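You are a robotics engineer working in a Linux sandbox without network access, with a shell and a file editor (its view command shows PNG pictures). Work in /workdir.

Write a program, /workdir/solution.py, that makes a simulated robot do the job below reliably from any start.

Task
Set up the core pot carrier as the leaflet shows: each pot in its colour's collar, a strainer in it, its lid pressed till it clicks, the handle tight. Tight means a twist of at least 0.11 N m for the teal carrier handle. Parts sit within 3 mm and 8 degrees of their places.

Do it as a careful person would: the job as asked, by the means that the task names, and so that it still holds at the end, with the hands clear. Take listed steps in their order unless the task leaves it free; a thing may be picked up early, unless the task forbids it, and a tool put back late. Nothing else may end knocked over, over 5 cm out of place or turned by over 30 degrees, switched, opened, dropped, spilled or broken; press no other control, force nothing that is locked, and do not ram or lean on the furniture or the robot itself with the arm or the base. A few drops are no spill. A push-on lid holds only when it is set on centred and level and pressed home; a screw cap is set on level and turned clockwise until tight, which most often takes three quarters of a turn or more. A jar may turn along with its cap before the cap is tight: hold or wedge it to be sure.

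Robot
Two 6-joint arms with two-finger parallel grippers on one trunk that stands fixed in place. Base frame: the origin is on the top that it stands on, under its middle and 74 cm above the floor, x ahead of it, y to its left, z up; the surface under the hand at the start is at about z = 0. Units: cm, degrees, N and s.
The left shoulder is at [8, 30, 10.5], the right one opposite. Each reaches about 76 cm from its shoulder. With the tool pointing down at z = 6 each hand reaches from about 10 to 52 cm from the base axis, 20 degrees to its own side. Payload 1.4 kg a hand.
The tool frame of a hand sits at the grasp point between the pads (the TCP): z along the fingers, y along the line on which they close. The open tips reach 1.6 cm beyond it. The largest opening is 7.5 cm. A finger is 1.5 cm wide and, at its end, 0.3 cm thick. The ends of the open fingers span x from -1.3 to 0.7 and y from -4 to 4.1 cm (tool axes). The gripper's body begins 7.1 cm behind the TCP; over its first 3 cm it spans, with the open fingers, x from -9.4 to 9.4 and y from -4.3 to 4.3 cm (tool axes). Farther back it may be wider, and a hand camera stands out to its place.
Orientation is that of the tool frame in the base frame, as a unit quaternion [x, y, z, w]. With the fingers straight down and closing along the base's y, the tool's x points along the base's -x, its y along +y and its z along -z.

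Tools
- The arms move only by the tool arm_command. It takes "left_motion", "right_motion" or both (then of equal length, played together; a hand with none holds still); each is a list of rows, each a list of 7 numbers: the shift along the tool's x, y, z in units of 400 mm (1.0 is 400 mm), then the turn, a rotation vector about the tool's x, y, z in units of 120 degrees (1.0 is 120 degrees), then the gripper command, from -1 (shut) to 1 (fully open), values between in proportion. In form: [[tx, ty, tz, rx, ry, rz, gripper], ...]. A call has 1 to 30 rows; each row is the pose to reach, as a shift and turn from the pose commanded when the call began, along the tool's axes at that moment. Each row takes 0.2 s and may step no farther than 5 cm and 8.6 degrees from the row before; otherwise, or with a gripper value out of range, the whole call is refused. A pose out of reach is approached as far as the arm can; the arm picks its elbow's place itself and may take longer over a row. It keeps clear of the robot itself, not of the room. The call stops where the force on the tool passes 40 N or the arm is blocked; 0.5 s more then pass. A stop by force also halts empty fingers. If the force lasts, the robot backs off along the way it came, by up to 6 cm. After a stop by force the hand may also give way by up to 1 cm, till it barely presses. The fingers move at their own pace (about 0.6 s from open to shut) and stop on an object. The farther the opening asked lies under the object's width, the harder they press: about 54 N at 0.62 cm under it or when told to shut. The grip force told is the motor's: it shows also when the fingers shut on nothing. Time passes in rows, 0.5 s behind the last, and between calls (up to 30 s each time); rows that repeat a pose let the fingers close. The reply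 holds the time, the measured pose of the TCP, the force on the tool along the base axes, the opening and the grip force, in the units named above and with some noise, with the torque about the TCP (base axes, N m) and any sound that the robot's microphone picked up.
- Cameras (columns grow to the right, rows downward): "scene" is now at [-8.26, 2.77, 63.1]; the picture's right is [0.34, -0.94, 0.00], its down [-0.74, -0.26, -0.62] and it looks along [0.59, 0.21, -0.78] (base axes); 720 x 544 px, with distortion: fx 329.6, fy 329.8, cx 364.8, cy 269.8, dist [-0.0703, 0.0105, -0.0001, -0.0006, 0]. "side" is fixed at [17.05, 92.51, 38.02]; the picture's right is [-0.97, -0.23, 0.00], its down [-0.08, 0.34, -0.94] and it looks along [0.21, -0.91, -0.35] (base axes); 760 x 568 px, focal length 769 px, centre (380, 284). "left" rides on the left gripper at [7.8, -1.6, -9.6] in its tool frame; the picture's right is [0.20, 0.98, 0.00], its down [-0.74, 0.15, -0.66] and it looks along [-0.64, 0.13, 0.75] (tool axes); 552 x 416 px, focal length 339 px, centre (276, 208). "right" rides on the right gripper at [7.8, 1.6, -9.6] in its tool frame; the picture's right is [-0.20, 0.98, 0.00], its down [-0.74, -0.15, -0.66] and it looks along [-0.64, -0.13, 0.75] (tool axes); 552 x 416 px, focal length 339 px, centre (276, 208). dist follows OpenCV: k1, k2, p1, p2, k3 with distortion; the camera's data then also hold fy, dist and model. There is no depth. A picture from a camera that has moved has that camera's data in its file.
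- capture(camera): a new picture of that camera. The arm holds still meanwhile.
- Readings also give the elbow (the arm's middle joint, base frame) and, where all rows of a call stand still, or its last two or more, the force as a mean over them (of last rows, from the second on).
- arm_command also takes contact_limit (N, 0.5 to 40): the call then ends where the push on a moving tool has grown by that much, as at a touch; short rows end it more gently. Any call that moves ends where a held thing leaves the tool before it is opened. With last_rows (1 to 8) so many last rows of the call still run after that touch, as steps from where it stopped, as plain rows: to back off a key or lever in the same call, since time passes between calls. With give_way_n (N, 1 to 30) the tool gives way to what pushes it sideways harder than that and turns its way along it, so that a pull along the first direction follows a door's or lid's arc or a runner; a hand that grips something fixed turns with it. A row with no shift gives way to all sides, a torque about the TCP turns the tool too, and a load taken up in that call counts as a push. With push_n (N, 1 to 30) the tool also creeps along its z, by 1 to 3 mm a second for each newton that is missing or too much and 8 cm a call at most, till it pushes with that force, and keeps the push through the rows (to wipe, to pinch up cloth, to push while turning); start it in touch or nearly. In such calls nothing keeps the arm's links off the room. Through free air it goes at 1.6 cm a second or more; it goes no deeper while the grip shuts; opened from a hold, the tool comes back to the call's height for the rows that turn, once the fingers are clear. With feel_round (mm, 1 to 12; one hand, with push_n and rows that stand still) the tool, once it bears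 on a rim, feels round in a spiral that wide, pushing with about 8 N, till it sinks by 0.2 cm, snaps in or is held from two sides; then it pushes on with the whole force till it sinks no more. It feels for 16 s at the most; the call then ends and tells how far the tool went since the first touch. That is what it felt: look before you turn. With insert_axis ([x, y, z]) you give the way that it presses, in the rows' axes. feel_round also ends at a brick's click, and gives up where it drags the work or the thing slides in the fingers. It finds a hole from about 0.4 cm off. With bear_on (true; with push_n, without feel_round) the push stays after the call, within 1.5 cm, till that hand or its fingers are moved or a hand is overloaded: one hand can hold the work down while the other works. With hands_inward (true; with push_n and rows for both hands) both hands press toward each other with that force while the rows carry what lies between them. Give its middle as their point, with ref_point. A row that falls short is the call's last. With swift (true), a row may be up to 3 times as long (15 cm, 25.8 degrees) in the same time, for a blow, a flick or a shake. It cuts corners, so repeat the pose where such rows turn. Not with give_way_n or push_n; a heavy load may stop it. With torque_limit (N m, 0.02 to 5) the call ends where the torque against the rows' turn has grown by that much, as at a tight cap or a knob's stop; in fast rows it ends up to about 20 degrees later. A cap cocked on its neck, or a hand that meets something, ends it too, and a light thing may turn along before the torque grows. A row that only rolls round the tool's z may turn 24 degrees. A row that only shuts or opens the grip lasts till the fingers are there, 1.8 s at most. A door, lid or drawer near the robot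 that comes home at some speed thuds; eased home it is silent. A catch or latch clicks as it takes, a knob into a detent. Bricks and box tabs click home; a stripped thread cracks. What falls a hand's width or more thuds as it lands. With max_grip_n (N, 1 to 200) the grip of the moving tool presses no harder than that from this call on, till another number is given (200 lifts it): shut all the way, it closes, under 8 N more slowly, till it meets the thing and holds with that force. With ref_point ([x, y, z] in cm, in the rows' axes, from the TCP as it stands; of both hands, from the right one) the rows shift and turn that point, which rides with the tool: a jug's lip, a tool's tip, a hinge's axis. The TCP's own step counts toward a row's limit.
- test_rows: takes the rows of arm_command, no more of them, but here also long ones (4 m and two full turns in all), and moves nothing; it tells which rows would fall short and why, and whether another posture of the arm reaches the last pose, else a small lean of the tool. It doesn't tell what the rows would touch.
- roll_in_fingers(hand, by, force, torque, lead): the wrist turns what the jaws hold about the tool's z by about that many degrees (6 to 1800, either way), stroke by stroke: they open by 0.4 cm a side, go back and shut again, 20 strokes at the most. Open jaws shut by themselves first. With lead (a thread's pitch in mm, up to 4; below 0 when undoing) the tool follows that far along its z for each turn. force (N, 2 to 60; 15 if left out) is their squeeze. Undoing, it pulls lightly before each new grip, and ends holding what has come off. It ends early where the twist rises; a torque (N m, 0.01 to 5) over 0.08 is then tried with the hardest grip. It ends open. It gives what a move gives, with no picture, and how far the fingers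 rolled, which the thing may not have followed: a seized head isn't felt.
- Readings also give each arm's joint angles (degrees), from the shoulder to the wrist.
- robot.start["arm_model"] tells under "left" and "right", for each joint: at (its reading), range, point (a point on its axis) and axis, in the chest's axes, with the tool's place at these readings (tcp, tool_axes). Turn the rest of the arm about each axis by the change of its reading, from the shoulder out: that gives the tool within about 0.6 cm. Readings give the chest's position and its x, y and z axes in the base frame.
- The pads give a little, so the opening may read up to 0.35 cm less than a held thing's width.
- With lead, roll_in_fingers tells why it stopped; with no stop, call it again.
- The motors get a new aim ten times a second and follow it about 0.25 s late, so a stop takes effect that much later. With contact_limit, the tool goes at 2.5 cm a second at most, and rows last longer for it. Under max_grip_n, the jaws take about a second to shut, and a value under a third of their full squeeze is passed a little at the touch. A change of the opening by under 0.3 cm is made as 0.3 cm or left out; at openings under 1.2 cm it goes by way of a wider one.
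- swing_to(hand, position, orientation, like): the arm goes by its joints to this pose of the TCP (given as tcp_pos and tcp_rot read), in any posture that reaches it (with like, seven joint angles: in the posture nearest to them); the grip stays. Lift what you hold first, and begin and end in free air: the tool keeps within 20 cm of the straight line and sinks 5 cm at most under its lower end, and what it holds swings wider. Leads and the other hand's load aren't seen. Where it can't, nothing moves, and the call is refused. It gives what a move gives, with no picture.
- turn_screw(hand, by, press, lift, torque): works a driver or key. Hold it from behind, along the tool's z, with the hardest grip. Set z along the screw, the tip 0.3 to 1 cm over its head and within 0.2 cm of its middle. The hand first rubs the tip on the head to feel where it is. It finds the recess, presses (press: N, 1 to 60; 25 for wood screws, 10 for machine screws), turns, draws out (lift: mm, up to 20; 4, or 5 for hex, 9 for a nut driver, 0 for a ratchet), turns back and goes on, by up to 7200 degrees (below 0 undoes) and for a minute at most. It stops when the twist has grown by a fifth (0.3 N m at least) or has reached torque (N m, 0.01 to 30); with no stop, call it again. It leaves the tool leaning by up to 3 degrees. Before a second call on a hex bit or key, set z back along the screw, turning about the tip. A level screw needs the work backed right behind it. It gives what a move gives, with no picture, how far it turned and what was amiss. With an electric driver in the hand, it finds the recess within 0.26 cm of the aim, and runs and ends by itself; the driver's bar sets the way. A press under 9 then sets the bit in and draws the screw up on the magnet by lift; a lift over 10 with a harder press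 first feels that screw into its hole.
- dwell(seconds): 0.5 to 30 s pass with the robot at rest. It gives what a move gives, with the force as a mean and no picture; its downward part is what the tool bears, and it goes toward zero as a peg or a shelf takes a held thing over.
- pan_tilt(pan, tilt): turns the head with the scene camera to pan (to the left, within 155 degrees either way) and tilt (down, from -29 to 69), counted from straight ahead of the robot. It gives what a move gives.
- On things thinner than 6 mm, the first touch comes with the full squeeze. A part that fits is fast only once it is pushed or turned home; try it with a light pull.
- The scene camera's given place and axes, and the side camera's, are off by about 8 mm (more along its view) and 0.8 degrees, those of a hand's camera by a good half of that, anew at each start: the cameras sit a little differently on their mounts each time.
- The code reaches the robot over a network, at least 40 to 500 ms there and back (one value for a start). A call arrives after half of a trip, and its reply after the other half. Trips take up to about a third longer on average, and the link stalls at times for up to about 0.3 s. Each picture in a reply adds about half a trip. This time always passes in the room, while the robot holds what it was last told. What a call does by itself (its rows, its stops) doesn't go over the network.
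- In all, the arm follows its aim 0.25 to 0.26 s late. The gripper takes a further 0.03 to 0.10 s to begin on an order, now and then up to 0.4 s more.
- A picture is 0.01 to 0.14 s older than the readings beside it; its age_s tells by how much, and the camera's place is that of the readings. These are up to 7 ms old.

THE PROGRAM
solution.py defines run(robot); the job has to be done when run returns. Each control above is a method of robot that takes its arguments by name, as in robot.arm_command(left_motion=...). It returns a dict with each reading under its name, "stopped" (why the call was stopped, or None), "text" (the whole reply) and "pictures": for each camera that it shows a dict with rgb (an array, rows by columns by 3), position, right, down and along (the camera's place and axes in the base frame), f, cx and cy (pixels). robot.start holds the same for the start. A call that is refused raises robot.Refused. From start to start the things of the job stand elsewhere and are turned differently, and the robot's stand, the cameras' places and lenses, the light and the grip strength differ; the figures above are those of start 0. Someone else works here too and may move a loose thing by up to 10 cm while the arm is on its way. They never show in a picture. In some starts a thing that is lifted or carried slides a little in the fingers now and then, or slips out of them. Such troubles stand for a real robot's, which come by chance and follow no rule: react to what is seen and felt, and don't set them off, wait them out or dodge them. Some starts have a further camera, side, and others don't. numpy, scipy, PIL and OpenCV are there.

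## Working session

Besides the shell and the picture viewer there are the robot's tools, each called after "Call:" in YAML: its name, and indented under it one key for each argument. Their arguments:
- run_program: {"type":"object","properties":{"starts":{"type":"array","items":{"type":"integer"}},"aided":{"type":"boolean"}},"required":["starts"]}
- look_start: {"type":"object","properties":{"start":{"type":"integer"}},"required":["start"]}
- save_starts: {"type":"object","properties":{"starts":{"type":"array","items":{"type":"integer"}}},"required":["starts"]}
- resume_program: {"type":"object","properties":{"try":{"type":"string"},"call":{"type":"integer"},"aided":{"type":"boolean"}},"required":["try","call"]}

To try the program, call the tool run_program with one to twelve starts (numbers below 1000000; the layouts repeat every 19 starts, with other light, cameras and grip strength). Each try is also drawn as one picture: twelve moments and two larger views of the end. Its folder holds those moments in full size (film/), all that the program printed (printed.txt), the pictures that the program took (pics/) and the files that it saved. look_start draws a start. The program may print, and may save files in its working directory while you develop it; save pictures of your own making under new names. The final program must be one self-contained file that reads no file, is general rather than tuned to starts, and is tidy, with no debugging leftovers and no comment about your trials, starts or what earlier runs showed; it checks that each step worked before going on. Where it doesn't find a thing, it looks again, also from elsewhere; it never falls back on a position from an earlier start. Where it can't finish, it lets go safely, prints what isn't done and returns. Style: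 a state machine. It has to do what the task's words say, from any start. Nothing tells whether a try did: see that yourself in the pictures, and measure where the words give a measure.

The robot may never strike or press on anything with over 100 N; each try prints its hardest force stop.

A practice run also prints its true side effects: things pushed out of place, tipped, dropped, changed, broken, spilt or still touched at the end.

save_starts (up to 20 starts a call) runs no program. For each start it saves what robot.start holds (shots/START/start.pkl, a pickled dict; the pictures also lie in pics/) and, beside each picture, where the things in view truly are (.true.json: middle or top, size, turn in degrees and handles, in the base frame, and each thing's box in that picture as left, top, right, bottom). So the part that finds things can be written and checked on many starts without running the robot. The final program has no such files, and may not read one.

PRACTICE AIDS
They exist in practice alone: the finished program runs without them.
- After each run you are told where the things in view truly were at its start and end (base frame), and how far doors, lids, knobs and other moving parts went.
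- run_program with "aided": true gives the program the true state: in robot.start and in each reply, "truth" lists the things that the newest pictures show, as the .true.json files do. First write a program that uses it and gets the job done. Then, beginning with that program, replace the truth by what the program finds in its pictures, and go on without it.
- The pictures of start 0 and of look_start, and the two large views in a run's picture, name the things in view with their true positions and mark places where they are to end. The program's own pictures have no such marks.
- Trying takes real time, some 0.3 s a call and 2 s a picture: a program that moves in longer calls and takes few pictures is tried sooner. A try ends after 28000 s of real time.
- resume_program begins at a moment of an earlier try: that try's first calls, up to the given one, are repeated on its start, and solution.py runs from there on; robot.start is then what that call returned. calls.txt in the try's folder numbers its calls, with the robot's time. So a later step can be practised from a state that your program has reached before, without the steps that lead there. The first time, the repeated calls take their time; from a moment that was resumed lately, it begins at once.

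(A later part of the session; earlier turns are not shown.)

View /workdir/tmp/a.png

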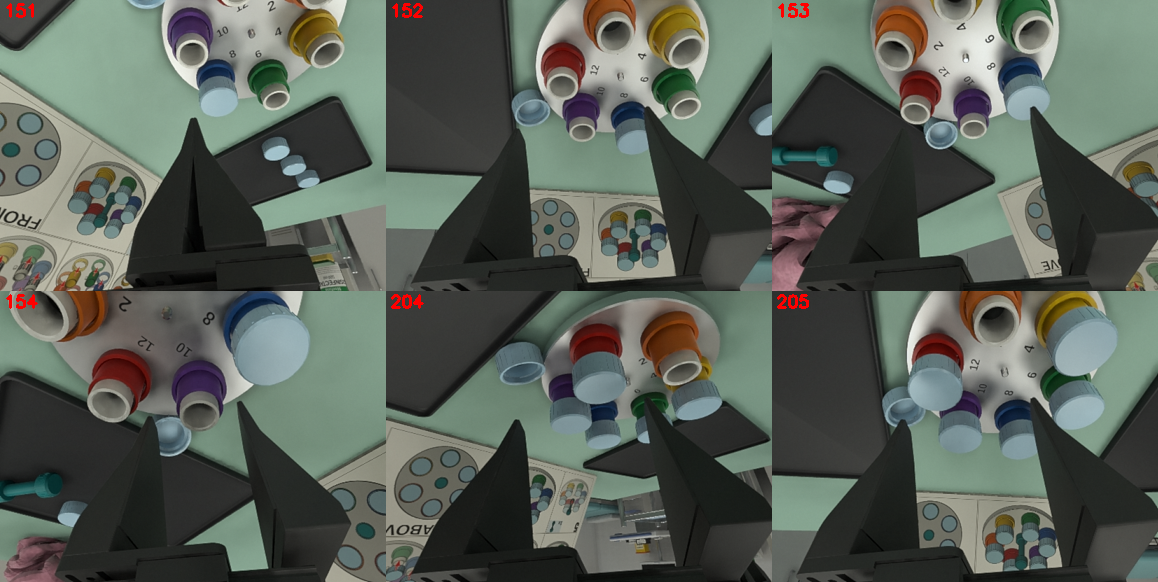

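```bash
cd /workdir && wc -l src/*.py && cat src/g_job.py
```

```text
   183 src/a_geometry.py
   432 src/b_vision.py
    72 src/c_belief.py
   239 src/d_arm.py
   383 src/e_bench.py
   315 src/f_plan.py
   550 src/g_job.py
  2174 total
# ---------------------------------------------------------------------------------------------- the job

CENTRE = "centre"
STEPS = [(kind, colour) for kind in SHAPES for colour in COLOURS] + [("handle", CENTRE)]
GRIP = dict(pot=14.0, strainer=14.0, lid=14.0, handle=32.0)  # N
# Heights of a part's foot: as it arrives over the carrier, as it enters its seat, and as it is let go.
HOVER = dict(pot=5.0, strainer=6.9, lid=7.3, handle=6.3)
ENTRY = dict(pot=COLLAR_TOP, strainer=POT_RIM, lid=POT_RIM, handle=STUD_TOP)
LET_GO = dict(pot=SEAT["pot"], strainer=2.25, lid=POT_RIM - 0.12, handle=1.55)
ENTERED = dict(pot=1.8, strainer=3.85, lid=4.7, handle=2.25)  # a foot is in its seat under this height
CENTRED = dict(pot=0.35, strainer=0.35, lid=0.42, handle=0.13)  # and this near to the seat's axis
PRESS_LIMIT = 33.0  # N
SNUG, TIGHT = 0.09, 0.19  # N m over the drag of the thread and the wrist
MOST_TURNS = 12
VIEWS = (dict(), dict(roll=55, lean=5), dict(roll=-55, lean=25))
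MOST_TRIES, MOST_LOOKS, MOST_TROUBLES = 16, 18, 20


class Job:
    """The state machine: each state is a method that gives the next state."""

    def __init__(self, robot):
        self.bench = Bench(robot)
        self.planner = Planner(self.bench)
        self.link, self.arms, self.disc = self.bench.link, self.bench.arms, self.bench.disc
        self.part = self.move = self.lessons = self.unseen = None
        self.looks = self.troubles = self.clicks = self.turns = 0
        self.drags, self.verified = [0.06], False

    def run(self):
        state = self.survey
        while state:
            try:
                state = state()
            except (Stopped, self.link.robot.Refused):
                self.troubles += 1
                state = self.recover if self.troubles < MOST_TROUBLES else self.finish if self.troubles < MOST_TROUBLES + 3 else None
        for kind, berth in self.pending():
            print(f"Not done: {kind} ({berth})")

    # ---- helpers

    def pending(self):
        """The leaflet's steps that are still to do, in their order."""
        parts = [self.bench.seated(*step) for step in STEPS]
        return [step for step, part in zip(STEPS, parts) if not (part and part.fast)]

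    def arms_near(self, place):
        return sorted(self.arms, key=lambda arm: span(arm.chain.base, place))

    def park(self, arm):
        if not arm.parked:
            arm.follow(self.planner.route(arm, arm.park, arm.opening))

    def travel(self, arm, pose, opening=None):
        for other in self.arms:
            if other is not arm:
                self.park(other)
        path = self.planner.route(arm, arm.angles_for(pose), max(arm.opening, opening or 0))
        arm.follow(path, opening=opening, rest=1)

    def inspect(self, target, arms=None, **how):
        """Looks at a place with the camera of the first arm that can, and takes in all that it shows."""
        for arm in arms or self.arms_near(target):
            pose = self.planner.viewpoint(arm, target, **how)
            if pose:
                self.travel(arm, pose, None if arm.held else WIDE)
                view = self.bench.look(arm.camera, fingers=arm.fingers_seen < 3 and not arm.held)
                self.bench.sweep(view)
                return view
        return None

    def overview(self, target):
        for arm in self.arms:
            self.park(arm)
        sight = target - self.bench.scene.pose().p
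        tilt = np.degrees(np.arctan2(-sight[2], span(sight, 0 * UP)))
        self.link.call("pan_tilt", pan=float(np.clip(bearing(sight), -90, 90)), tilt=float(np.clip(tilt, 40, 68)))
        self.link.call("dwell", seconds=0.5)
        view = self.bench.look(self.bench.scene)
        self.bench.chart(view)
        self.bench.sweep(view)

    def seat_of(self, kind, berth, height):
        """The place, at a height, on the axis that a part of the kind is to have."""
        if berth == CENTRE:
            return at_height(self.disc.pose().p, height)
        pot = self.bench.seated("pot", berth)
        return at_height(pot.pose().p if pot and kind != "pot" else self.disc.pose()(collar_offset(berth)), height)

    def hand_for(self, foot, axis=UP):
        """The hand's pose, turned as planned, that holds the part along the axis with its foot at that place."""
        R, local = self.move.leave.hand.R, self.part.local
        R = turn_onto(R @ local.axis, axis) @ R
        return Pose(R, foot - R @ local.p)

    def over_seat(self, height):
        foot = self.seat_of(self.part.kind, self.move.berth, height)
        return self.move.arm.tipped(self.hand_for(foot), foot)

    def off_seat(self, part):
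        return span(part.pose().p, self.seat_of(part.kind, part.berth or self.move.berth, 0))

    def taking_stance(self):
        """The planned hold on the part where it is now believed to be, or None if that no longer suits."""
        move, part, planned = self.move, self.part, self.move.take.part
        tilt = posture(np.degrees(np.arctan2(-planned.R[2, 0], planned.R[2, 2])))
        if not part.known or span(part.pose().p, planned.p) > 1.5 or posture(part.tilt) != abs(tilt):
            return None
        frame = max(level_frames(part.pose(), part.height, tilt), key=lambda frame: np.trace(frame.R.T @ planned.R))
        stance = self.planner.stance(move.arm, [frame], move.grip, move.opening, [part])
        return stance if np.isfinite(stance.cost) and np.linalg.norm(frame.step_from(planned)[3:]) < np.radians(25) else None

    def watch_carrier(self, view, berth):
        found = self.bench.find_disc(view)
        for part in self.bench.parts:
            guide = part.kind == "lid" if berth == CENTRE else part.kind == "pot" and part.berth == berth
            if found and guide and part.berth and part is not self.part:
                self.bench.confirm(view, part)
        return found

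    def watch(self):
        """Looks at the held part, which may have slid, and at where it is to go; tells whether both were seen."""
        bench, part, view = self.bench, self.part, self.bench.look(self.move.arm.camera)
        slide = spread((0.35, 0.02, 0.8), (1, 8, 1), 0.8 * UP - part.local.p)
        bench.belief.loosen(part.slot, 0.004 * slide)
        found = not self.move.berth or self.watch_carrier(view, self.move.berth)
        return bench.recover(view, part, slide) and found

    def jostle(self, share=1.0):
        """Allows for the carrier having been nudged."""
        self.bench.belief.loosen(self.disc.slot, share ** 2 * spread((0.04, 0.04, 0), (0, 0, 0.4)))

    def seat(self, part, berth, height, doubt):
        """Takes a part for one that rests in its seat."""
        self.move.arm.held, part.berth = None, berth
        part.put(self.disc, upright(self.disc.pose().inverse()(self.seat_of(part.kind, berth, height))), doubt)
        self.bench.refill()

    def sits_well(self, part):
        raised = part.pose().p[2] - SEAT[part.kind]
        return self.off_seat(part) < 0.35 and part.tilt < 11 and -0.5 < raised < dict(pot=0.45, strainer=0.6, lid=0.65, handle=0.95)[part.kind]

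    def unseat(self, part, seen):
        """Takes a part on the carrier for a loose one again."""
        self.bench.belief.attach(part, None)
        part.berth, part.fast, part.home, part.known, part.vague = None, False, False, seen, not seen
        self.bench.refill()

    def berth_for(self, part):
        """Its own seat or else the farthest open one, with the place of the part's foot as it is let go there."""
        base = self.arms_near(self.disc.pose().p)[0].chain.base
        berths = [part.colour] if part.colour else [berth for kind, berth in self.pending() if kind == part.kind]
        berth = max(berths, key=lambda berth: span(self.seat_of(part.kind, berth, 0), base))
        return berth, self.seat_of(part.kind, berth, LET_GO[part.kind])

    def twisted(self):
        """How far the hand has turned clockwise since the stroke began."""
        move = self.move
        return float((bearing(move.leave.hand.R[:, 1]) - bearing(move.arm.hand.R[:, 1]) + 90) % 360 - 90)

    def twist(self, angle, push, **options):
        """Swings the hand about the carrier's axis to that angle of the stroke, aiming push cm lower."""
        arm, start, pivot = self.move.arm, self.move.leave.hand, self.disc.pose().p
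        R = about(2, -np.linspace(self.twisted(), angle, 25))
        arm.follow(arm.chain.inverse(R @ start.R, pivot + R @ (start.p - pivot) - push * UP), spin=7.5, **options)

    # ---- states

    def survey(self):
        """Clears the view and finds the table and what is on it."""
        bench = self.bench
        if not len(bench.places):
            view = bench.view(self.link.robot.start["pictures"]["scene"], bench.scene)
            bench.chart(view)
            bench.sweep(view)
        for arm in self.arms:
            arm.follow(np.linspace(arm.true, self.planner.raised(arm, arm.true, 3), 4), opening=WIDE)
            arm.follow(np.linspace(arm.true, arm.tucked(arm.true[0]), 8))
            arm.park = self.planner.parking(arm)
        places = [35 * heading(angle) for angle in (0.0, 40.0, -40.0)]
        for place in [self.disc.pose().p] * self.disc.known + places:
            self.overview(place)
            if self.disc.known:
                return self.choose
        for place in places:
            self.inspect(place, distance=34, lowest=18)
            if self.disc.known:
                return self.choose
        return self.finish

    def calibrate(self):
        """Shows the disc to each hand's camera from several sides, which tells where the hands truly are."""
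        if self.lessons is None:
            views = (dict(distance=30, lowest=15),) + VIEWS[1:]
            self.lessons = [(arm, how) for arm in self.arms_near(self.disc.pose().p)[::-1] for how in views]
        arm, how = self.lessons.pop(0)
        self.inspect(self.disc.middle(), [arm], **how)
        return self.choose

    def choose(self):
        """Picks the next part and plans its move."""
        bench, pending = self.bench, self.pending()
        if not self.disc.known:
            return self.survey
        if self.lessons != []:
            return self.calibrate
        if not pending:
            return self.finish if self.verified else self.verify
        kind = pending[0][0]
        parts = [part for part in bench.parts if part.kind == kind and not part.fast]
        if max(part.tries for part in parts) > MOST_TRIES:
            return self.finish
        self.part = next((part for part in parts if part.berth), None)
        if self.part:
            self.part.tries += 1
            return self.check
        self.part = min(parts, key=lambda part: (part.known, not part.vague))
        if not any(part.known for part in parts) or (self.part.vague and not self.part.known and self.looks < 4):
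            return self.search
        base = self.arms_near(self.disc.pose().p)[0].chain.base
        part = self.part = min((part for part in parts if part.known), key=lambda part: span(part.middle(), base) + 20 * part.stuck
                               - 30 * (span(part.middle(), self.disc.pose().p) < DISC_RADIUS + 1 or part.vague))
        part.tries += 1
        self.move = None if part.vague else self.planner.next_move(part, *self.berth_for(part))
        return self.approach if self.move else self.make_room if part.stuck % 2 and not part.vague else self.examine

    def make_room(self):
        """Moves a neighbour away from a part that the fingers can't get at."""
        self.part.stuck += 1
        middle = self.part.middle()
        near = [part for part in self.bench.parts if part.loose and not part.vague and 0 < span(part.middle(), middle) < 9]
        for part in sorted(near, key=lambda part: span(part.middle(), middle)):
            self.move = self.planner.transfer(part, SHIFTS, *self.berth_for(part))
            if self.move:
                self.part = part
                return self.approach
        return self.examine

    def search(self):
        """Takes one more look for a missing part, where it most likely is and hasn't been looked for."""
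        bench, part = self.bench, self.part
        if self.looks % (MOST_LOOKS // 2) == 0:
            self.unseen = bench.usable.copy()
        self.looks += 1
        part.vague |= self.looks > 4
        near = np.exp(-0.5 * (span(bench.grid, part.middle()) / 8) ** 2) * part.pose().p.any()
        odds = self.unseen * (np.where(bench.bare, 0.15, 1.0) + 20 * near)
        odds = cv2.GaussianBlur(np.float32(odds), (0, 0), 6 / MAP_STEP) * self.unseen
        target = bench.grid[np.unravel_index(odds.argmax(), odds.shape)]
        if self.looks % 4 == 2:
            self.overview(target)
        else:
            view = self.inspect(target, distance=28, lowest=14, **VIEWS[self.looks // 4 % 3])
            self.unseen &= span(bench.grid, target) > 5
            if view:
                shown = view.sample(cv2.erode(view.clear, np.ones((41, 41), np.uint8), borderValue=0), view.project(bench.grid)) > 0.5
                self.unseen &= ~(shown & (span(bench.grid, view.pose.p) < 30))
        return self.choose if self.looks < MOST_LOOKS or part.known else self.finish

    def examine(self):
        """Looks closely at a part whose posture is unsure or for which no move was found."""
        part = self.part
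        part.stuck += not part.vague
        self.inspect(part.middle(), distance=22, lowest=10, **VIEWS[(part.tries - 1) % 3])
        return self.choose

    def approach(self):
        """Hovers over the part and checks that it is still there and can be reached."""
        move, bench = self.move, self.bench
        self.travel(move.arm, move.take.hand.shifted(LIFT * UP), move.opening)
        view = bench.look(move.arm.camera)
        if self.part not in bench.sweep(view):
            return self.examine if self.part.known else self.choose
        return self.grasp if self.taking_stance() else self.choose

    def grasp(self):
        move, bench, part, arm = self.move, self.bench, self.part, self.move.arm
        arm.glide(self.taking_stance().hand, 1.2)
        view = bench.look(arm.camera)
        if bench.recover(view, part, spread((0.4, 0.4, 0.05), 1), 0.45) or bench.in_view(view, part) < 0.4:
            arm.jaws(0, max_grip_n=GRIP[part.kind])
            if -0.6 < arm.opening - breadth(part, move.grip) < 0.12:
                bench.belief.attach(part, arm)
                middle, axis = part.local(UP * part.height / 2) * (1, 0, 1), part.local.axis
                R = turn_onto(UP, axis * ((0, 1, 0) if by_ends(move.grip) else (1, 0, 1)))  # the pads square it up
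                part.local = Pose(R, middle - R[:, 2] * part.height / 2)
                bench.belief.loosen(part.slot, spread(0.02, (0.3, 0.7, 0.3)), (1, 0, 1, 0, 1, 0))
                arm.held, arm.clasp, self.looks, self.clicks = part, arm.opening, 0, self.link.clicks
                arm.rise(LIFT)
                return self.carry if move.berth else self.set_down
            arm.jaws(move.opening)
        self.planner.spurn(arm.hand)
        arm.rise(LIFT)
        part.vague = True
        return self.examine

    def set_down(self):
        """Leaves the held part on a bare place."""
        move, bench, part, arm = self.move, self.bench, self.part, self.move.arm
        rest = move.leave.part
        high = rest.p + LIFT * UP
        self.travel(arm, arm.tipped(self.hand_for(high, rest.axis), high))
        self.watch()
        arm.glide(self.hand_for(rest.p + 0.8 * UP, rest.axis), 1.0)
        self.watch()
        arm.glide(self.hand_for(rest.p, rest.axis), 0.3)
        middle, tilt = at_height(part.middle(), 0), angle_between(rest.axis, UP)
        doubt = spread((0.3, 0.3, 0.01), 0.02) if posture(tilt) != 90 else spread((0.5, 0.5, 0.1), 4)
        arm.held, part.vague, part.stuck = None, tilt > 1, 0
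        part.put(None, part.resting(middle, bearing(rest.axis), posture(tilt)), doubt)
        arm.jaws(move.opening)
        arm.rise(LIFT)
        bench.find_again(bench.look(arm.camera), part)
        part.vague |= not part.known
        return self.choose

    def put_away(self):
        """Finds a bare place for a held part that can't be seated as it is held."""
        move = self.move
        move.berth, move.leave = None, self.planner.putting_away(move.arm, self.part)
        return self.set_down if move.leave else self.finish

    def carry(self):
        """Brings the held part over its seat."""
        move, part, arm = self.move, self.part, self.move.arm
        move.tries += 1
        foot = self.seat_of(part.kind, move.berth, LET_GO[part.kind])
        move.leave = self.planner.leaving(arm, part, part.local.inverse(), move.berth, foot)
        if not np.isfinite(move.leave.cost) or move.tries > 4:
            return self.put_away
        self.travel(arm, self.over_seat(HOVER[part.kind]))
        if not self.watch():
            if not self.inspect(self.disc.middle(), [arm], distance=30, lowest=15) or move.tries > 1:
                self.overview(self.disc.pose().p)
            return self.carry
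        return self.align if self.off_seat(part) < 1.5 and part.pose().p[2] > HOVER[part.kind] - 1.5 else self.carry

    def align(self):
        """Lowers the held part in steps, by sight, to just over its seat."""
        part, arm = self.part, self.move.arm
        for gap in (1.3, 0.45) + (0.3,) * (5 if part.kind == "handle" else 2):
            arm.glide(self.over_seat(ENTRY[part.kind] + gap), 0.8)
            if not self.watch() or self.off_seat(part) > 1.0:
                arm.rise(HOVER[part.kind] - ENTRY[part.kind] - gap)
                return self.carry
            if gap < 1 and self.off_seat(part) < 0.07:
                break
        return self.insert

    def insert(self):
        """Lowers the part into its seat; where it bears on a rim, it is moved round in a small spiral."""
        part, arm = self.part, self.move.arm
        goal = self.over_seat(LET_GO[part.kind])
        arm.glide(goal, 0.4)
        sinks = part.kind in ("pot", "strainer")
        if sinks and arm.hand.p[2] > goal.p[2] + 0.35:
            turns = np.linspace(0, 2, 17)
            spiral = heading(360 * turns) * 0.14 * turns[:, None] + 0.3 * UP
            arm.follow(arm.chain.inverse(np.tile(goal.R, (len(turns) + 1, 1, 1)), goal.p + np.vstack([spiral, 0 * UP])), 0.25, rest=1)
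            self.jostle(4)
        self.jostle()
        if arm.hand.p[2] < goal.p[2] + (0.35 if sinks else 0.8):
            self.watch()
            if self.off_seat(part) < CENTRED[part.kind] and part.pose().p[2] < ENTERED[part.kind]:
                return self.engage if part.kind == "handle" else self.release
        self.move.misses += 1
        if self.move.misses % 3:
            arm.rise(ENTRY[part.kind] + 1.0 - min(part.pose().p[2], ENTRY[part.kind]), 0.6)
            return self.align
        self.planner.spurn(arm.hand)
        arm.rise(HOVER[part.kind] - LET_GO[part.kind], 0.8)
        return self.carry

    def release(self):
        part, arm = self.part, self.move.arm
        part.home = self.link.clicks > self.clicks
        self.seat(part, self.move.berth, SEAT[part.kind] + 0.1 * (part.kind == "lid"), spread((0.06, 0.06, 0.2), 1.5))
        arm.jaws(2 * part.radius + 0.7)
        arm.rise(LIFT)
        return self.check

    def engage(self):
        """Begins the first stroke with the handle as it is held."""
        height = self.part.pose().p[2]
        self.move.leave.hand, self.turns = self.over_seat(height), 0
        self.seat(self.part, CENTRE, height, spread((0.07, 0.07, 0.1), 1))
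        return self.screw

    def check(self):
        """Makes sure by sight that a part which was left on the carrier sits in its seat."""
        bench, part = self.bench, self.part
        arm = min(self.arms, key=lambda arm: span(arm.hand.p, part.middle()))
        seen = False
        for how in (None,) * bool(span(arm.hand.p, part.middle()) < 3) + VIEWS:
            view = bench.look(arm.camera) if how is None else self.inspect(part.middle(), **how)
            if view and self.watch_carrier(view, part.berth) and bench.recover(
                    view, part, spread((0.4, 0.4, 0.7), (14, 14, 1)), guesses=part.cocked() if part.kind == "lid" else ()):
                if self.sits_well(part):
                    part.home &= bool(part.pose().p[2] < SEAT[part.kind] + 0.3)
                    part.fast = part.home or part.kind in ("pot", "strainer")
                    return self.choose if part.fast else self.press if part.kind == "lid" else self.reach
                if seen:
                    break
                seen = True
        self.unseat(part, seen)
        return self.choose

    def press(self):
        """Presses on the middle of a lid with shut fingertips, harder and harder, till it clicks."""
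        lid = self.part
        move = self.move = self.planner.pressing(lid)
        if not move:
            return self.finish
        arm = move.arm
        self.travel(arm, move.take.hand.shifted(1.5 * UP), 0.0)
        view = self.bench.look(arm.camera)
        if not self.watch_carrier(view, lid.berth) or span(lid.pose().p, move.take.part.p) > 1:
            return self.choose
        top = move.take.hand.shifted(lid.pose().p - move.take.part.p)
        arm.glide(top.shifted(0.15 * UP), 0.6)
        idle, self.clicks = arm.force[2], self.link.clicks
        for depth in np.arange(0.7, 4.0, 0.35):
            arm.glide(top.shifted(-depth * UP), 0.2)
            if self.link.clicks > self.clicks or arm.force[2] - idle > PRESS_LIMIT:
                break
        arm.glide(top.shifted(0.3 * UP), 0.6, rest=0)
        arm.glide(top.shifted(3.0 * UP), 1.2)
        self.jostle()
        if self.link.clicks == self.clicks:
            lid.stuck += 1
            if lid.stuck % 2 == 0:
                self.unseat(lid, True)
            return self.choose
        lid.fast = lid.home = True
        lid.put(self.disc, upright(at_height(lid.local.p, SEAT["lid"])), spread((0.05, 0.05, 0.03), 0.5))
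        return self.choose

    def reach(self):
        """Brings an open hand down round the knob of the handle that stands on the carrier."""
        handle = self.part
        move = self.move = self.planner.screwing(handle)
        if not move or self.turns > MOST_TURNS:
            return self.finish
        self.travel(move.arm, move.take.hand.shifted(3.0 * UP), KNOB_OPENING)
        view = self.bench.look(move.arm.camera)
        if not (self.watch_carrier(view, CENTRE) and self.bench.confirm(view, handle)) or span(handle.pose().p, move.take.part.p) > 1:
            return self.choose
        move.arm.glide(move.take.hand.shifted(handle.pose().p - move.take.part.p), 1.0)
        return self.seize

    def seize(self):
        """Centres the open fingers on the knob, by sight, and grips it."""
        bench, move, handle, arm = self.bench, self.move, self.part, self.move.arm
        self.jostle(5)
        bench.belief.loosen(handle.slot, spread((0.01, 0.01, 0.06), 0.3))
        view = bench.look(arm.camera)
        if self.watch_carrier(view, CENTRE) and bench.confirm(view, handle) and self.sits_well(handle):
            move.leave.hand = Pose(move.leave.part.R, self.seat_of("handle", CENTRE, handle.pose().p[2])) @ move.grip
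            arm.glide(Pose(move.leave.part.R, handle.pose().p) @ move.grip, 0.5)
            arm.jaws(0, max_grip_n=GRIP["handle"] if self.turns < 0.7 * MOST_TURNS else 200)
            if -0.6 < arm.opening - 2 * handle.radius < 0.3:
                return self.screw
            arm.jaws(KNOB_OPENING)
        arm.rise(LIFT)
        return self.choose

    def screw(self):
        """One clockwise stroke, which ends early where the twist rises."""
        try:
            self.twist(self.move.leave.stroke, 0.9, torque_limit=SNUG)
        except Stopped:
            return self.tighten
        self.drags.append(self.move.arm.torque[2])
        return self.regrip

    def tighten(self):
        """Turns on in small steps, bearing down so that the disc stays put, till the twist is enough."""
        begun = self.twisted()
        for angle in np.arange(begun + 3, min(begun + 50, self.move.leave.stroke + 3), 6):
            self.twist(angle, 1.5, rest=2)
            if self.move.arm.torque[2] - np.median(self.drags) > TIGHT:
                self.part.home = True
                break
        return self.regrip

    def regrip(self):
        """Lets go of the knob, and swings back for the next stroke if one is needed."""
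        arm = self.move.arm
        self.turns += max(self.twisted(), self.move.leave.stroke / 2) / 360
        self.twist(self.twisted(), 0.0, rest=1)
        arm.jaws(KNOB_OPENING)
        if self.part.home or self.turns > MOST_TURNS:
            self.jostle(8)
            arm.rise(LIFT)
            return self.check
        self.twist(0.0, 0.0, rest=1)
        return self.seize

    def verify(self):
        """Looks the finished carrier over; a lid or the handle that doesn't show in its place is checked anew."""
        doubted = [part for part in self.bench.parts if part.kind in ("lid", "handle")]
        self.verified = True
        for how in VIEWS:
            view = doubted and self.inspect(self.disc.middle(), distance=28, lowest=15, **how)
            if view:
                doubted = [part for part in doubted if not (self.bench.confirm(view, part) and self.sits_well(part))]
        for part in doubted:
            part.fast = False
        return self.choose

    def recover(self):
        """After a stopped move: notes a part that was lost, and gets the hands clear."""
        bench = self.bench
        self.jostle(10)
        for arm in self.arms:
            part = arm.held
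            if part and arm.empty and self.move.berth and self.off_seat(part) < 2:
                self.seat(part, self.move.berth, SEAT[part.kind], spread((0.06, 0.06, 0.3), 1.5))
            elif part and arm.empty:
                arm.held = None
                part.put(None, upright(at_height(part.middle(), 0)), ANYWHERE)
                part.known, part.vague, self.looks = False, True, 0
            elif not part and arm.grip == -1 and arm.opening > 0.5:
                arm.jaws(arm.opening + 1.0)
            if not arm.parked:
                self.planner.spurn(arm.hand)
                arm.rise(3.0)
        if self.move and self.move.arm.held:
            return self.carry if self.move.berth else self.put_away
        return self.choose

    def finish(self):
        """Sets down what is still held and takes the hands away."""
        for arm in self.arms:
            if arm.held:
                stance = self.planner.putting_away(arm, arm.held)
                if stance:
                    self.travel(arm, stance.hand.shifted(LIFT * UP))
                    arm.glide(stance.hand, 0.6)
                arm.held = None
            if arm.grip == -1 and arm.opening > 0.5:
                arm.jaws(arm.opening + 1.2)
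                arm.rise(LIFT)
            self.park(arm)
        return None


def run(robot):
    Job(robot).run()
```

```bash
cd /workdir && cat src/e_bench.py
```

```text
# ---------------------------------------------------------------------------------------------- the bench

FIXED = spread(1e-3, 1e-3)
ANYWHERE = spread((3, 3, 0.01), 0.02)
MAP_STEP = 0.4
CLOSE = 36.0  # from this near a camera makes out a part's posture


class Thing(Frame):
    """The disc or a part. Its parent is the arm that holds it, the disc once it is seated, or nothing."""

    def __init__(self, belief, kind, colour=None):
        super().__init__(belief, None, upright(np.zeros(3)), FIXED)
        self.belief, self.kind, self.colour = belief, kind, colour
        self.drums = [] if kind == "disc" else part_drums(kind, colour)
        self.known = self.fast = False
        self.home = False  # it has clicked, or has been turned tight
        self.vague = kind == "handle"  # its posture has yet to be seen from close by
        self.berth, self.tries, self.stuck = None, 0, 0

    def __str__(self):
        return " ".join(word for word in (self.colour or self.berth, self.kind) if word)

    def put(self, parent, local, doubt):
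        self.parent, self.local, self.known = parent, local, True
        self.belief.loosen(self.slot, doubt, 0.0)

    @property
    def loose(self):
        return self.known and self.parent is None

    @property
    def tilt(self):
        return angle_between(self.pose().axis, UP)

    @property
    def radius(self):
        return max(drum.radius for drum in self.drums)

    @property
    def height(self):
        return max(drum.high for drum in self.drums)

    def middle(self):
        return self.pose()((0, 0, self.height / 2))

    def cocked(self):
        """The poses in which a lid hangs aslant on its pot's rim."""
        tips = [turn(np.radians(23) * heading(yaw + 90)) @ self.pose().R for yaw in np.arange(0.0, 360, 30)]
        return [Pose(R, at_height(self.pose().p + 0.9 * R[:, 2], 5.2) - R[:, 2] * self.height / 2) for R in tips]

    def resting(self, place, yaw, tilt):
        """Its pose when tipped by tilt toward yaw, with its middle over the place and its lowest edge on it."""
        R = about(2, yaw) @ about(1, tilt)
        lowest = min(z * R[2, 2] - drum.radius * abs(R[2, 0]) for drum in self.drums for z in (drum.low, drum.high))
        return Pose(R, place - at_height(R[:, 2] * self.height / 2, lowest))


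class Bench:
    """What is known of the table and of the things on it, and the ways to learn more from pictures."""

    def __init__(self, robot):
        self.belief = Belief()
        self.link = Link(robot, self.belief)
        self.arms = self.link.arms
        self.head = Frame(self.belief, None, camera_pose(robot.start["pictures"]["scene"]), FIXED)
        self.scene = Camera(self.belief, "scene", self.head, upright(np.zeros(3)), spread(0.7, 0.7))
        self.disc = Thing(self.belief, "disc")
        self.parts = [Thing(self.belief, kind, colour if kind == "pot" else None) for kind in SHAPES for colour in COLOURS]
        self.parts.append(Thing(self.belief, "handle"))
        self.posts = [Drum(None, 5.3, 0, 11, middle=arm.model.base) for arm in self.arms] + [Drum(None, 6.5, 0, 80, middle=(-6, 0))]
        self.leaflet = self.cloth = None
        self.rim = np.zeros((0, 2), np.float32)
        self.grid = level_grid((25, 0), 90, MAP_STEP)
        self.bare, self.usable = np.zeros((2,) + self.grid.shape[:2], bool)
        self.places = np.zeros((0, 3))
        self.refill()

    def seated(self, kind, colour):
        return next((part for part in self.parts if part.kind == kind and part.berth == colour), None)

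    def filled(self):
        return {colour: [kind for kind in SHAPES if self.seated(kind, colour)] for colour in COLOURS}

    def refill(self):
        self.disc.drums = carrier_drums(self.filled())

    def view(self, picture, camera, fingers=False):
        if camera is self.scene:
            self.head.local = camera_pose(picture)
        else:
            camera.parent.note_pose(camera_pose(picture) @ camera.parent.mount.inverse())
        view = View(picture, camera)
        if fingers:
            self.find_fingers(view, camera.parent)
        for arm in self.arms:
            for hull in arm.hulls(arm is camera.parent):
                view.blind(hull)
        return view

    def look(self, camera, fingers=False):
        return self.view(self.link.call("capture", camera=camera.name)["pictures"][camera.name], camera, fingers)

    def find_fingers(self, view, arm):
        """Learns from the fingertips how the camera sits on the hand."""
        noise = spread(0.03, 0.4)
        doubt = self.belief.doubt(arm, view.camera) + noise
        reaches = (20, 12, 7, 4, 3, 2) if np.trace(doubt[:3, :3]) > 0.05 else (5, 3, 2)
        fit = fit_outline(view, [Tips(arm.opening)], arm.pose(), doubt, reaches=reaches)
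        if fit.support > 0.7:
            self.belief.absorb(arm, view.camera, fit, noise)
            view.pose = view.camera.pose()
            arm.fingers_seen += 1

    def noise(self, view, thing):
        """What one outline may be off by, however sharp it looks."""
        sight = thing.middle() - view.pose.p
        pixel = np.linalg.norm(sight) / view.focal[0]
        tilt = 0.1 if thing is self.disc else 60 * pixel / max(thing.height, 2 * thing.radius)
        noise = spread(0.25 * pixel, tilt, thing.middle() - thing.pose().p)
        depth = 1.2 if view.camera is self.scene or thing.parent in self.arms else 0.4
        noise[:3, :3] += np.outer(sight, sight) * (depth * pixel / thing.radius) ** 2
        return noise

    def screens(self, view, thing):
        """The drums of other things that may stand between the camera and the thing."""
        sight, found = unit(thing.middle() - view.pose.p), []
        for other in self.parts + [self.disc]:
            if other.known and other is not thing:
                aside = np.linalg.norm(np.cross(other.middle() - view.pose.p, sight))
                if aside < thing.radius + other.radius + (thing.height + other.height) / 2:
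                    found += [(drum, other.pose()) for drum in other.drums if not drum.through]
        return found

    def measure(self, view, thing, start=None):
        """Fits the thing's outline; the fit's surprise tells how far that is from what was believed."""
        doubt = self.belief.doubt(thing, view.camera) + self.noise(view, thing)
        pixels = np.sqrt(np.trace(doubt[:3, :3])) * view.focal[0] / np.linalg.norm(thing.middle() - view.pose.p)
        reaches = [reach for reach in (14, 9, 6) if reach < 2 * pixels + 3 and not (start and reach > 6)] + [4, 3, 2]
        fit = fit_outline(view, thing.drums, thing.pose(), doubt, self.screens(view, thing), reaches, start)
        step = fit.pose.step_from(thing.pose())
        fit.surprise = step @ np.linalg.solve(doubt, step)
        return fit

    def confirm(self, view, thing, start=None, least=0.5):
        """Measures the thing and takes the result in, if it is sound."""
        fit = self.measure(view, thing, start)
        if fit.support < least or fit.hits < 14 or fit.surprise > 30:
            return False
        self.belief.absorb(thing, view.camera, fit, self.noise(view, thing))
        view.pose = view.camera.pose()
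        return True

    def recover(self, view, thing, extra, least=0.5, guesses=()):
        """Confirms a thing that may have shifted: extra is the doubt to add if it fits clearly better elsewhere."""
        plain, local, P = self.measure(view, thing), thing.local, self.belief.P.copy()
        if plain.support < 0.85:
            self.belief.loosen(thing.slot, extra)
            doubt = self.belief.doubt(thing, view.camera)
            slopes = pose_slopes(view, thing.middle()[None], thing.pose().p)[0]
            inverse = np.linalg.inv(slopes @ doubt @ slopes.T)
            offsets = level_grid((0, 0), 60, 10).reshape(-1, 3)[:, :2]
            rarity = np.sum(offsets @ inverse * offsets, 1)
            offsets = offsets[np.argsort(rarity)[:min(21, np.sum(rarity < 8))]]
            starts = [thing.pose().moved(step) for step in offsets @ inverse @ slopes @ doubt] + list(guesses)
            fits = [self.measure(view, thing, start) for start in starts]
            best = max(fits, key=lambda fit: fit.merit - fit.surprise / 2)
            if best.merit > plain.merit + 0.15 * plain.count + 2 and self.confirm(view, thing, best.pose, least):
                return True
            thing.local, self.belief.P = local, P
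        return self.confirm(view, thing, least=least - 0.1)

    def in_view(self, view, thing):
        """The share of the thing that the picture shows, were it where it is believed to be."""
        pose = thing.pose()
        points = np.vstack([pose(arc(drum.radius, z, step=45) + drum.middle) for drum in thing.drums
                            for z in (drum.high, (drum.low + drum.high) / 2)])
        shown = (view.sample(view.clear, view.project(points)) > 0.99) & ((points - view.pose.p) @ view.pose.axis > 3)
        if shown.any():
            for drum, place in self.screens(view, thing):
                shown &= ~drum.hides(place.inverse()(points), place.inverse()(view.pose.p))
        return shown.mean()

    def ground(self, view, place, radius):
        """The height of what a part at the place rests on."""
        if self.disc.known and span(place, self.disc.pose().p) < DISC_RADIUS:
            return DISC_TOP
        tray, table = (template_score(view, at_height(place, 0)[None], arc(radius + 0.8, 0.2), stuff)[0][0]
                       for stuff in ("tray", "table"))
        return TRAY_TOP if tray > table else 0.0

    def find_disc(self, view):
        disc = self.disc
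        if disc.known and np.trace(self.belief.doubt(disc, view.camera)[:3, :3]) < 0.5 and self.confirm(view, disc):
            return True
        around, extent = (disc.pose().p, 14) if disc.known else ((35, 0), 40)
        rough, score, collars = search_disc(view, self.filled(), around, extent)
        if score < 1.5 or len(collars) < 3:
            return False
        before = disc.known, disc.local, self.belief.P.copy()
        for moved in (False, True)[not disc.known:]:
            if moved:
                disc.put(None, rough, spread((3, 3, 0.01), (0.01, 0.01, 15)))
            doubt = self.belief.doubt(disc, view.camera) + self.noise(view, disc)
            if self.confirm(view, disc, pose_from_collars(view, collars, disc.pose(), doubt, rough)):
                return True
        disc.known, disc.local, self.belief.P = before
        return False

    def open_places(self, but=None):
        """The places on the table where nothing else is known to be."""
        places = self.places
        for other in self.parts + [self.disc]:
            if other.loose and other is not but:
                places = places[span(places, other.middle()) > other.radius + 0.8]
        return places

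    def settle(self, view, part, place):
        """Tries whether the part stands at the place."""
        part.put(None, upright(at_height(place, self.ground(view, place, part.radius))), ANYWHERE)
        part.known = self.in_view(view, part) > 0.5 and self.confirm(view, part, part.pose(), 0.6)
        return part.known

    def find_again(self, view, part):
        """Looks for a loose part where it is believed to be. It is forgotten if it is clearly gone."""
        shown = self.in_view(view, part)
        if shown < 0.4:
            return False
        if part.vague:
            return shown > 0.6 and self.rummage(view, part, part.middle(), 5)
        if np.trace(self.belief.doubt(part, view.camera)[:3, :3]) < 0.3 and self.confirm(view, part, least=0.6):
            return True
        was = part.pose().p
        stands = part.tilt < 4 and was[2] < 1
        if stands and part.kind in SHAPES:
            places = self.open_places(part)
            for place in search_standing(view, part.kind, part.drums[0].stuff, places[span(places, was) < 3])[:1]:
                if self.confirm(view, part, upright(at_height(place, was[2]))) or (shown > 0.7 and self.settle(view, part, place)):
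                    return True
        elif self.recover(view, part, spread((1, 1, 0.01), 0.02) if stands else spread((1, 1, 0.1), 3), 0.6):
            return True
        part.known &= bool(shown < 0.8)
        return False

    def blobs(self, view, part):
        """Middle pixels and long directions of the patches on the table that may be the part, the largest first."""
        stuff = part.drums[0].stuff
        mask = cv2.morphologyEx(np.uint8(view.like(stuff) * view.clear > 0.5), cv2.MORPH_CLOSE, np.ones((3, 3), np.uint8))
        for other in self.parts + [self.disc]:
            for drum in other.drums if other.known and other is not part else ():
                if drum.stuff == stuff or (drum.stuff, stuff) == ("disc", "strainer"):
                    rims = np.vstack([arc(drum.radius + 0.15, z, step=20) for z in (drum.low, drum.high)]) + drum.middle
                    if np.min((other.pose()(rims) - view.pose.p) @ view.pose.axis) > 2:
                        cv2.fillConvexPoly(mask, cv2.convexHull(np.int32(view.project(other.pose()(rims)))), 0)
        side_area = sum(2 * drum.radius * (drum.high - drum.low) for drum in part.drums)
        for pixels in patches(cv2.morphologyEx(mask, cv2.MORPH_OPEN, np.ones((3, 3), np.uint8)), 25)[:12]:
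            places = view.on_level(pixels, part.radius + TRAY_TOP / 2)[:, :2]
            middle = at_height(places.mean(0), 0)
            area = len(pixels) * (np.linalg.norm(middle - view.pose.p) / view.focal[0]) ** 2
            if 0.35 < area / side_area < 3.5 and span(self.places, middle).min(initial=9) < part.height / 2:
                yield pixels.mean(0), bearing(np.linalg.eigh(np.cov(places.T))[1][:, 1])

    def postures(self, view, part, pixel, along, askew):
        """The poses, with their doubts, in which a part may rest behind the pixel: plainly, or else askew on something."""
        place = view.on_level(pixel, part.radius + TRAY_TOP)
        floor = self.ground(view, place, part.radius + 0.5)
        if askew:
            floors = [floor] + [POT_RIM] * bool(span(place, self.disc.pose().p) < DISC_RADIUS + 2)
            ways = [(z, yaw, tilt) for z in floors for tilt in range(0, 181, 36) for yaw in range(0, 360, 45 if tilt % 180 else 360)]
        else:
            ways = [(floor, 0, 0), (floor, 0, 180)] + [(floor, along + yaw, 90) for yaw in range(0, 360, 30 if part.kind in SHAPES else 180)]
        for z, yaw, tilt in ways:
            pose = part.resting(z * UP, yaw, tilt)
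            middle = pose(UP * part.height / 2)
            doubt = spread((1.2, 1.2, 1.0 if askew else 0.3), 15 if askew else (4, 4, 15), middle - pose.p)
            yield pose.shifted(view.on_level(pixel, middle[2]) - middle), doubt if askew or tilt == 90 or z > 1 else ANYWHERE

    def rummage(self, view, part, around=None, within=np.inf):
        """Looks for a part in whatever posture it may rest; it stays vague if it is seen from afar only."""
        before, options = (part.known, part.local, self.belief.P.copy()), []
        blobs = [blob for blob in self.blobs(view, part) if around is None or span(view.on_level(blob[0], around[2]), around) < within]
        for askew in (False, True):
            for pixel, along in blobs:
                if not askew or np.linalg.norm(view.on_level(pixel, 2.0) - view.pose.p) < CLOSE:
                    for pose, doubt in self.postures(view, part, pixel, along, askew):
                        part.put(None, pose, doubt)
                        fit = self.measure(view, part)
                        options.append((fit.merit - fit.surprise - 0.12 * fit.count * askew, pose, doubt, fit))
            options.sort(key=lambda option: -option[0])
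            if options and options[0][3].support > 0.75:
                break
        for _, pose, doubt, fit in options[:1]:
            part.put(None, pose, doubt)
            close = np.linalg.norm(part.middle() - view.pose.p) < CLOSE and self.in_view(view, part) > 0.6
            if self.confirm(view, part, fit.pose, 0.55 if close else 0.35):
                part.vague = not close
                return True
        part.known, part.local, self.belief.P = before
        part.known &= around is None
        return False

    def discover(self, view):
        """Looks all over the picture for the parts whose places aren't known."""
        missing = sorted((part for part in self.parts if not part.known), key=lambda part: part.vague)
        for kind, stuff in dict.fromkeys((part.kind, part.drums[0].stuff) for part in missing if part.kind in SHAPES):
            wanted = [part for part in missing if part.drums[0].stuff == stuff]
            for place in search_standing(view, kind, stuff, self.open_places()):
                if wanted and self.settle(view, wanted[0], place):
                    wanted.pop(0)
        for part in missing:
            if part.vague and not part.known:
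                self.rummage(view, part)

    def sweep(self, view):
        """Updates all loose things from the picture; gives the parts that it showed where they were expected."""
        if not self.disc.known or self.in_view(view, self.disc) > 0.5:
            self.find_disc(view)
        loose = sorted((part for part in self.parts if part.loose), key=lambda part: np.linalg.norm(part.middle() - view.pose.p))
        found = [part for part in loose if self.find_again(view, part)]
        for part in loose:
            part.vague |= part.kind == "handle" and not part.known
        if self.disc.known:
            self.discover(view)
        return found

    def chart(self, view):
        """Notes the table, its bare places and the large obstacles from a picture of the scene camera."""
        rim = np.vstack([self.rim, table_outline(view)])
        if len(rim) > 2:
            self.rim = cv2.convexHull(rim)[:, 0]
        self.leaflet = search_leaflet(view) or self.leaflet
        self.bare |= view.sample(view.like("table") * view.clear, view.project(self.grid)) > 0.8
        usable = self.over_table(self.grid) > 0
        usable &= np.min([span(self.grid, arm.chain.base) for arm in self.arms], 0) < 70
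        if self.leaflet:
            behind = self.leaflet.inverse()(self.grid)
            usable &= (behind[..., 0] < -0.5) | (abs(behind[..., 1]) > LEAFLET_WIDTH / 2 + 1 + 0.5 * behind[..., 0])
        self.usable, self.places = usable, self.grid[usable]
        for pixels in patches(view.like("cloth") * view.clear > 0.5, 900)[:3]:
            middle = view.on_level(pixels.mean(0), 4.0)
            radius = np.sqrt(len(pixels) / np.pi) * np.linalg.norm(middle - view.pose.p) / view.focal[0]
            if self.over_table(middle) > -4 and (self.cloth is None or radius > self.cloth[1]):
                self.cloth = middle, radius

    def over_table(self, points):
        """How far inside the table's edge the points are."""
        if len(self.rim) < 3:
            return np.zeros(np.shape(points)[:-1])
        edges = unit(np.roll(self.rim, -1, 0) - self.rim)
        inward = np.stack([-edges[:, 1], edges[:, 0]], 1)
        return (points[..., :2] @ inward.T - np.sum(self.rim * inward, 1)).min(-1)

    def clearance(self, arm, angles, opening, ignore=()):
        """For each set of joint angles, the least gap between the arm, with what it holds, and all else."""
        points, radii = arm.balls(angles, opening)
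        shoulder, elbow = (joint[:, None] for joint in arm.chain.joints(angles)[:2])
        along = np.clip(np.sum((points - shoulder) * (elbow - shoulder), -1) / arm.chain.links[0] ** 2, 0, 1)
        own = np.linalg.norm(points - shoulder - along[..., None] * (elbow - shoulder), axis=-1) - 4.0 - radii
        gap = np.minimum(own[:, :-3].min(1), 2 * (points[..., 2] - radii).min(1))
        if arm.held and arm.held not in ignore:
            R, p = arm.chain.forward(angles)
            ring = arm.held.local(np.vstack([arc(arm.held.radius, z, step=45) for z in (0, arm.held.height)]))
            points = np.concatenate([points, ring @ np.swapaxes(R, 1, 2) + p[:, None]], 1)
            radii = np.r_[radii, np.zeros(len(ring))]
            gap = np.minimum(gap, points[:, -len(ring):, 2].min(1) - 1.2)
        gaps = [post.distance(points) for post in self.posts]
        if self.disc.known:
            gaps.append(Drum(None, DISC_RADIUS, 0, 1.8, middle=self.disc.pose().p).distance(points))
        for part in self.parts:
            if part.known and part not in ignore and part is not arm.held:
                local = part.pose().inverse()(points)
                gaps += [drum.distance(local) for drum in part.drums]
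        if self.leaflet:
            beyond = abs(self.leaflet.inverse()(points) - (8, 0, LEAFLET_HEIGHT / 2 - 5))
            beyond -= (8, LEAFLET_WIDTH / 2 + 0.5, LEAFLET_HEIGHT / 2 + 5)
            gaps.append(np.linalg.norm(np.maximum(beyond, 0), axis=-1) + np.minimum(beyond.max(-1), 0) - 0.7)
        balls = [self.cloth] if self.cloth else []
        for other in self.arms:
            if other is not arm:
                balls += [(Pose(*other.chain.forward(other.park))((-2, 0, -7)), 13)]
                balls += [(joint, 9) for joint in other.chain.joints(other.park)]
        gaps += [np.linalg.norm(points - middle, axis=-1) - radius for middle, radius in balls]
        return np.minimum(gap, (np.min(gaps, 0) - radii).min(1))
```

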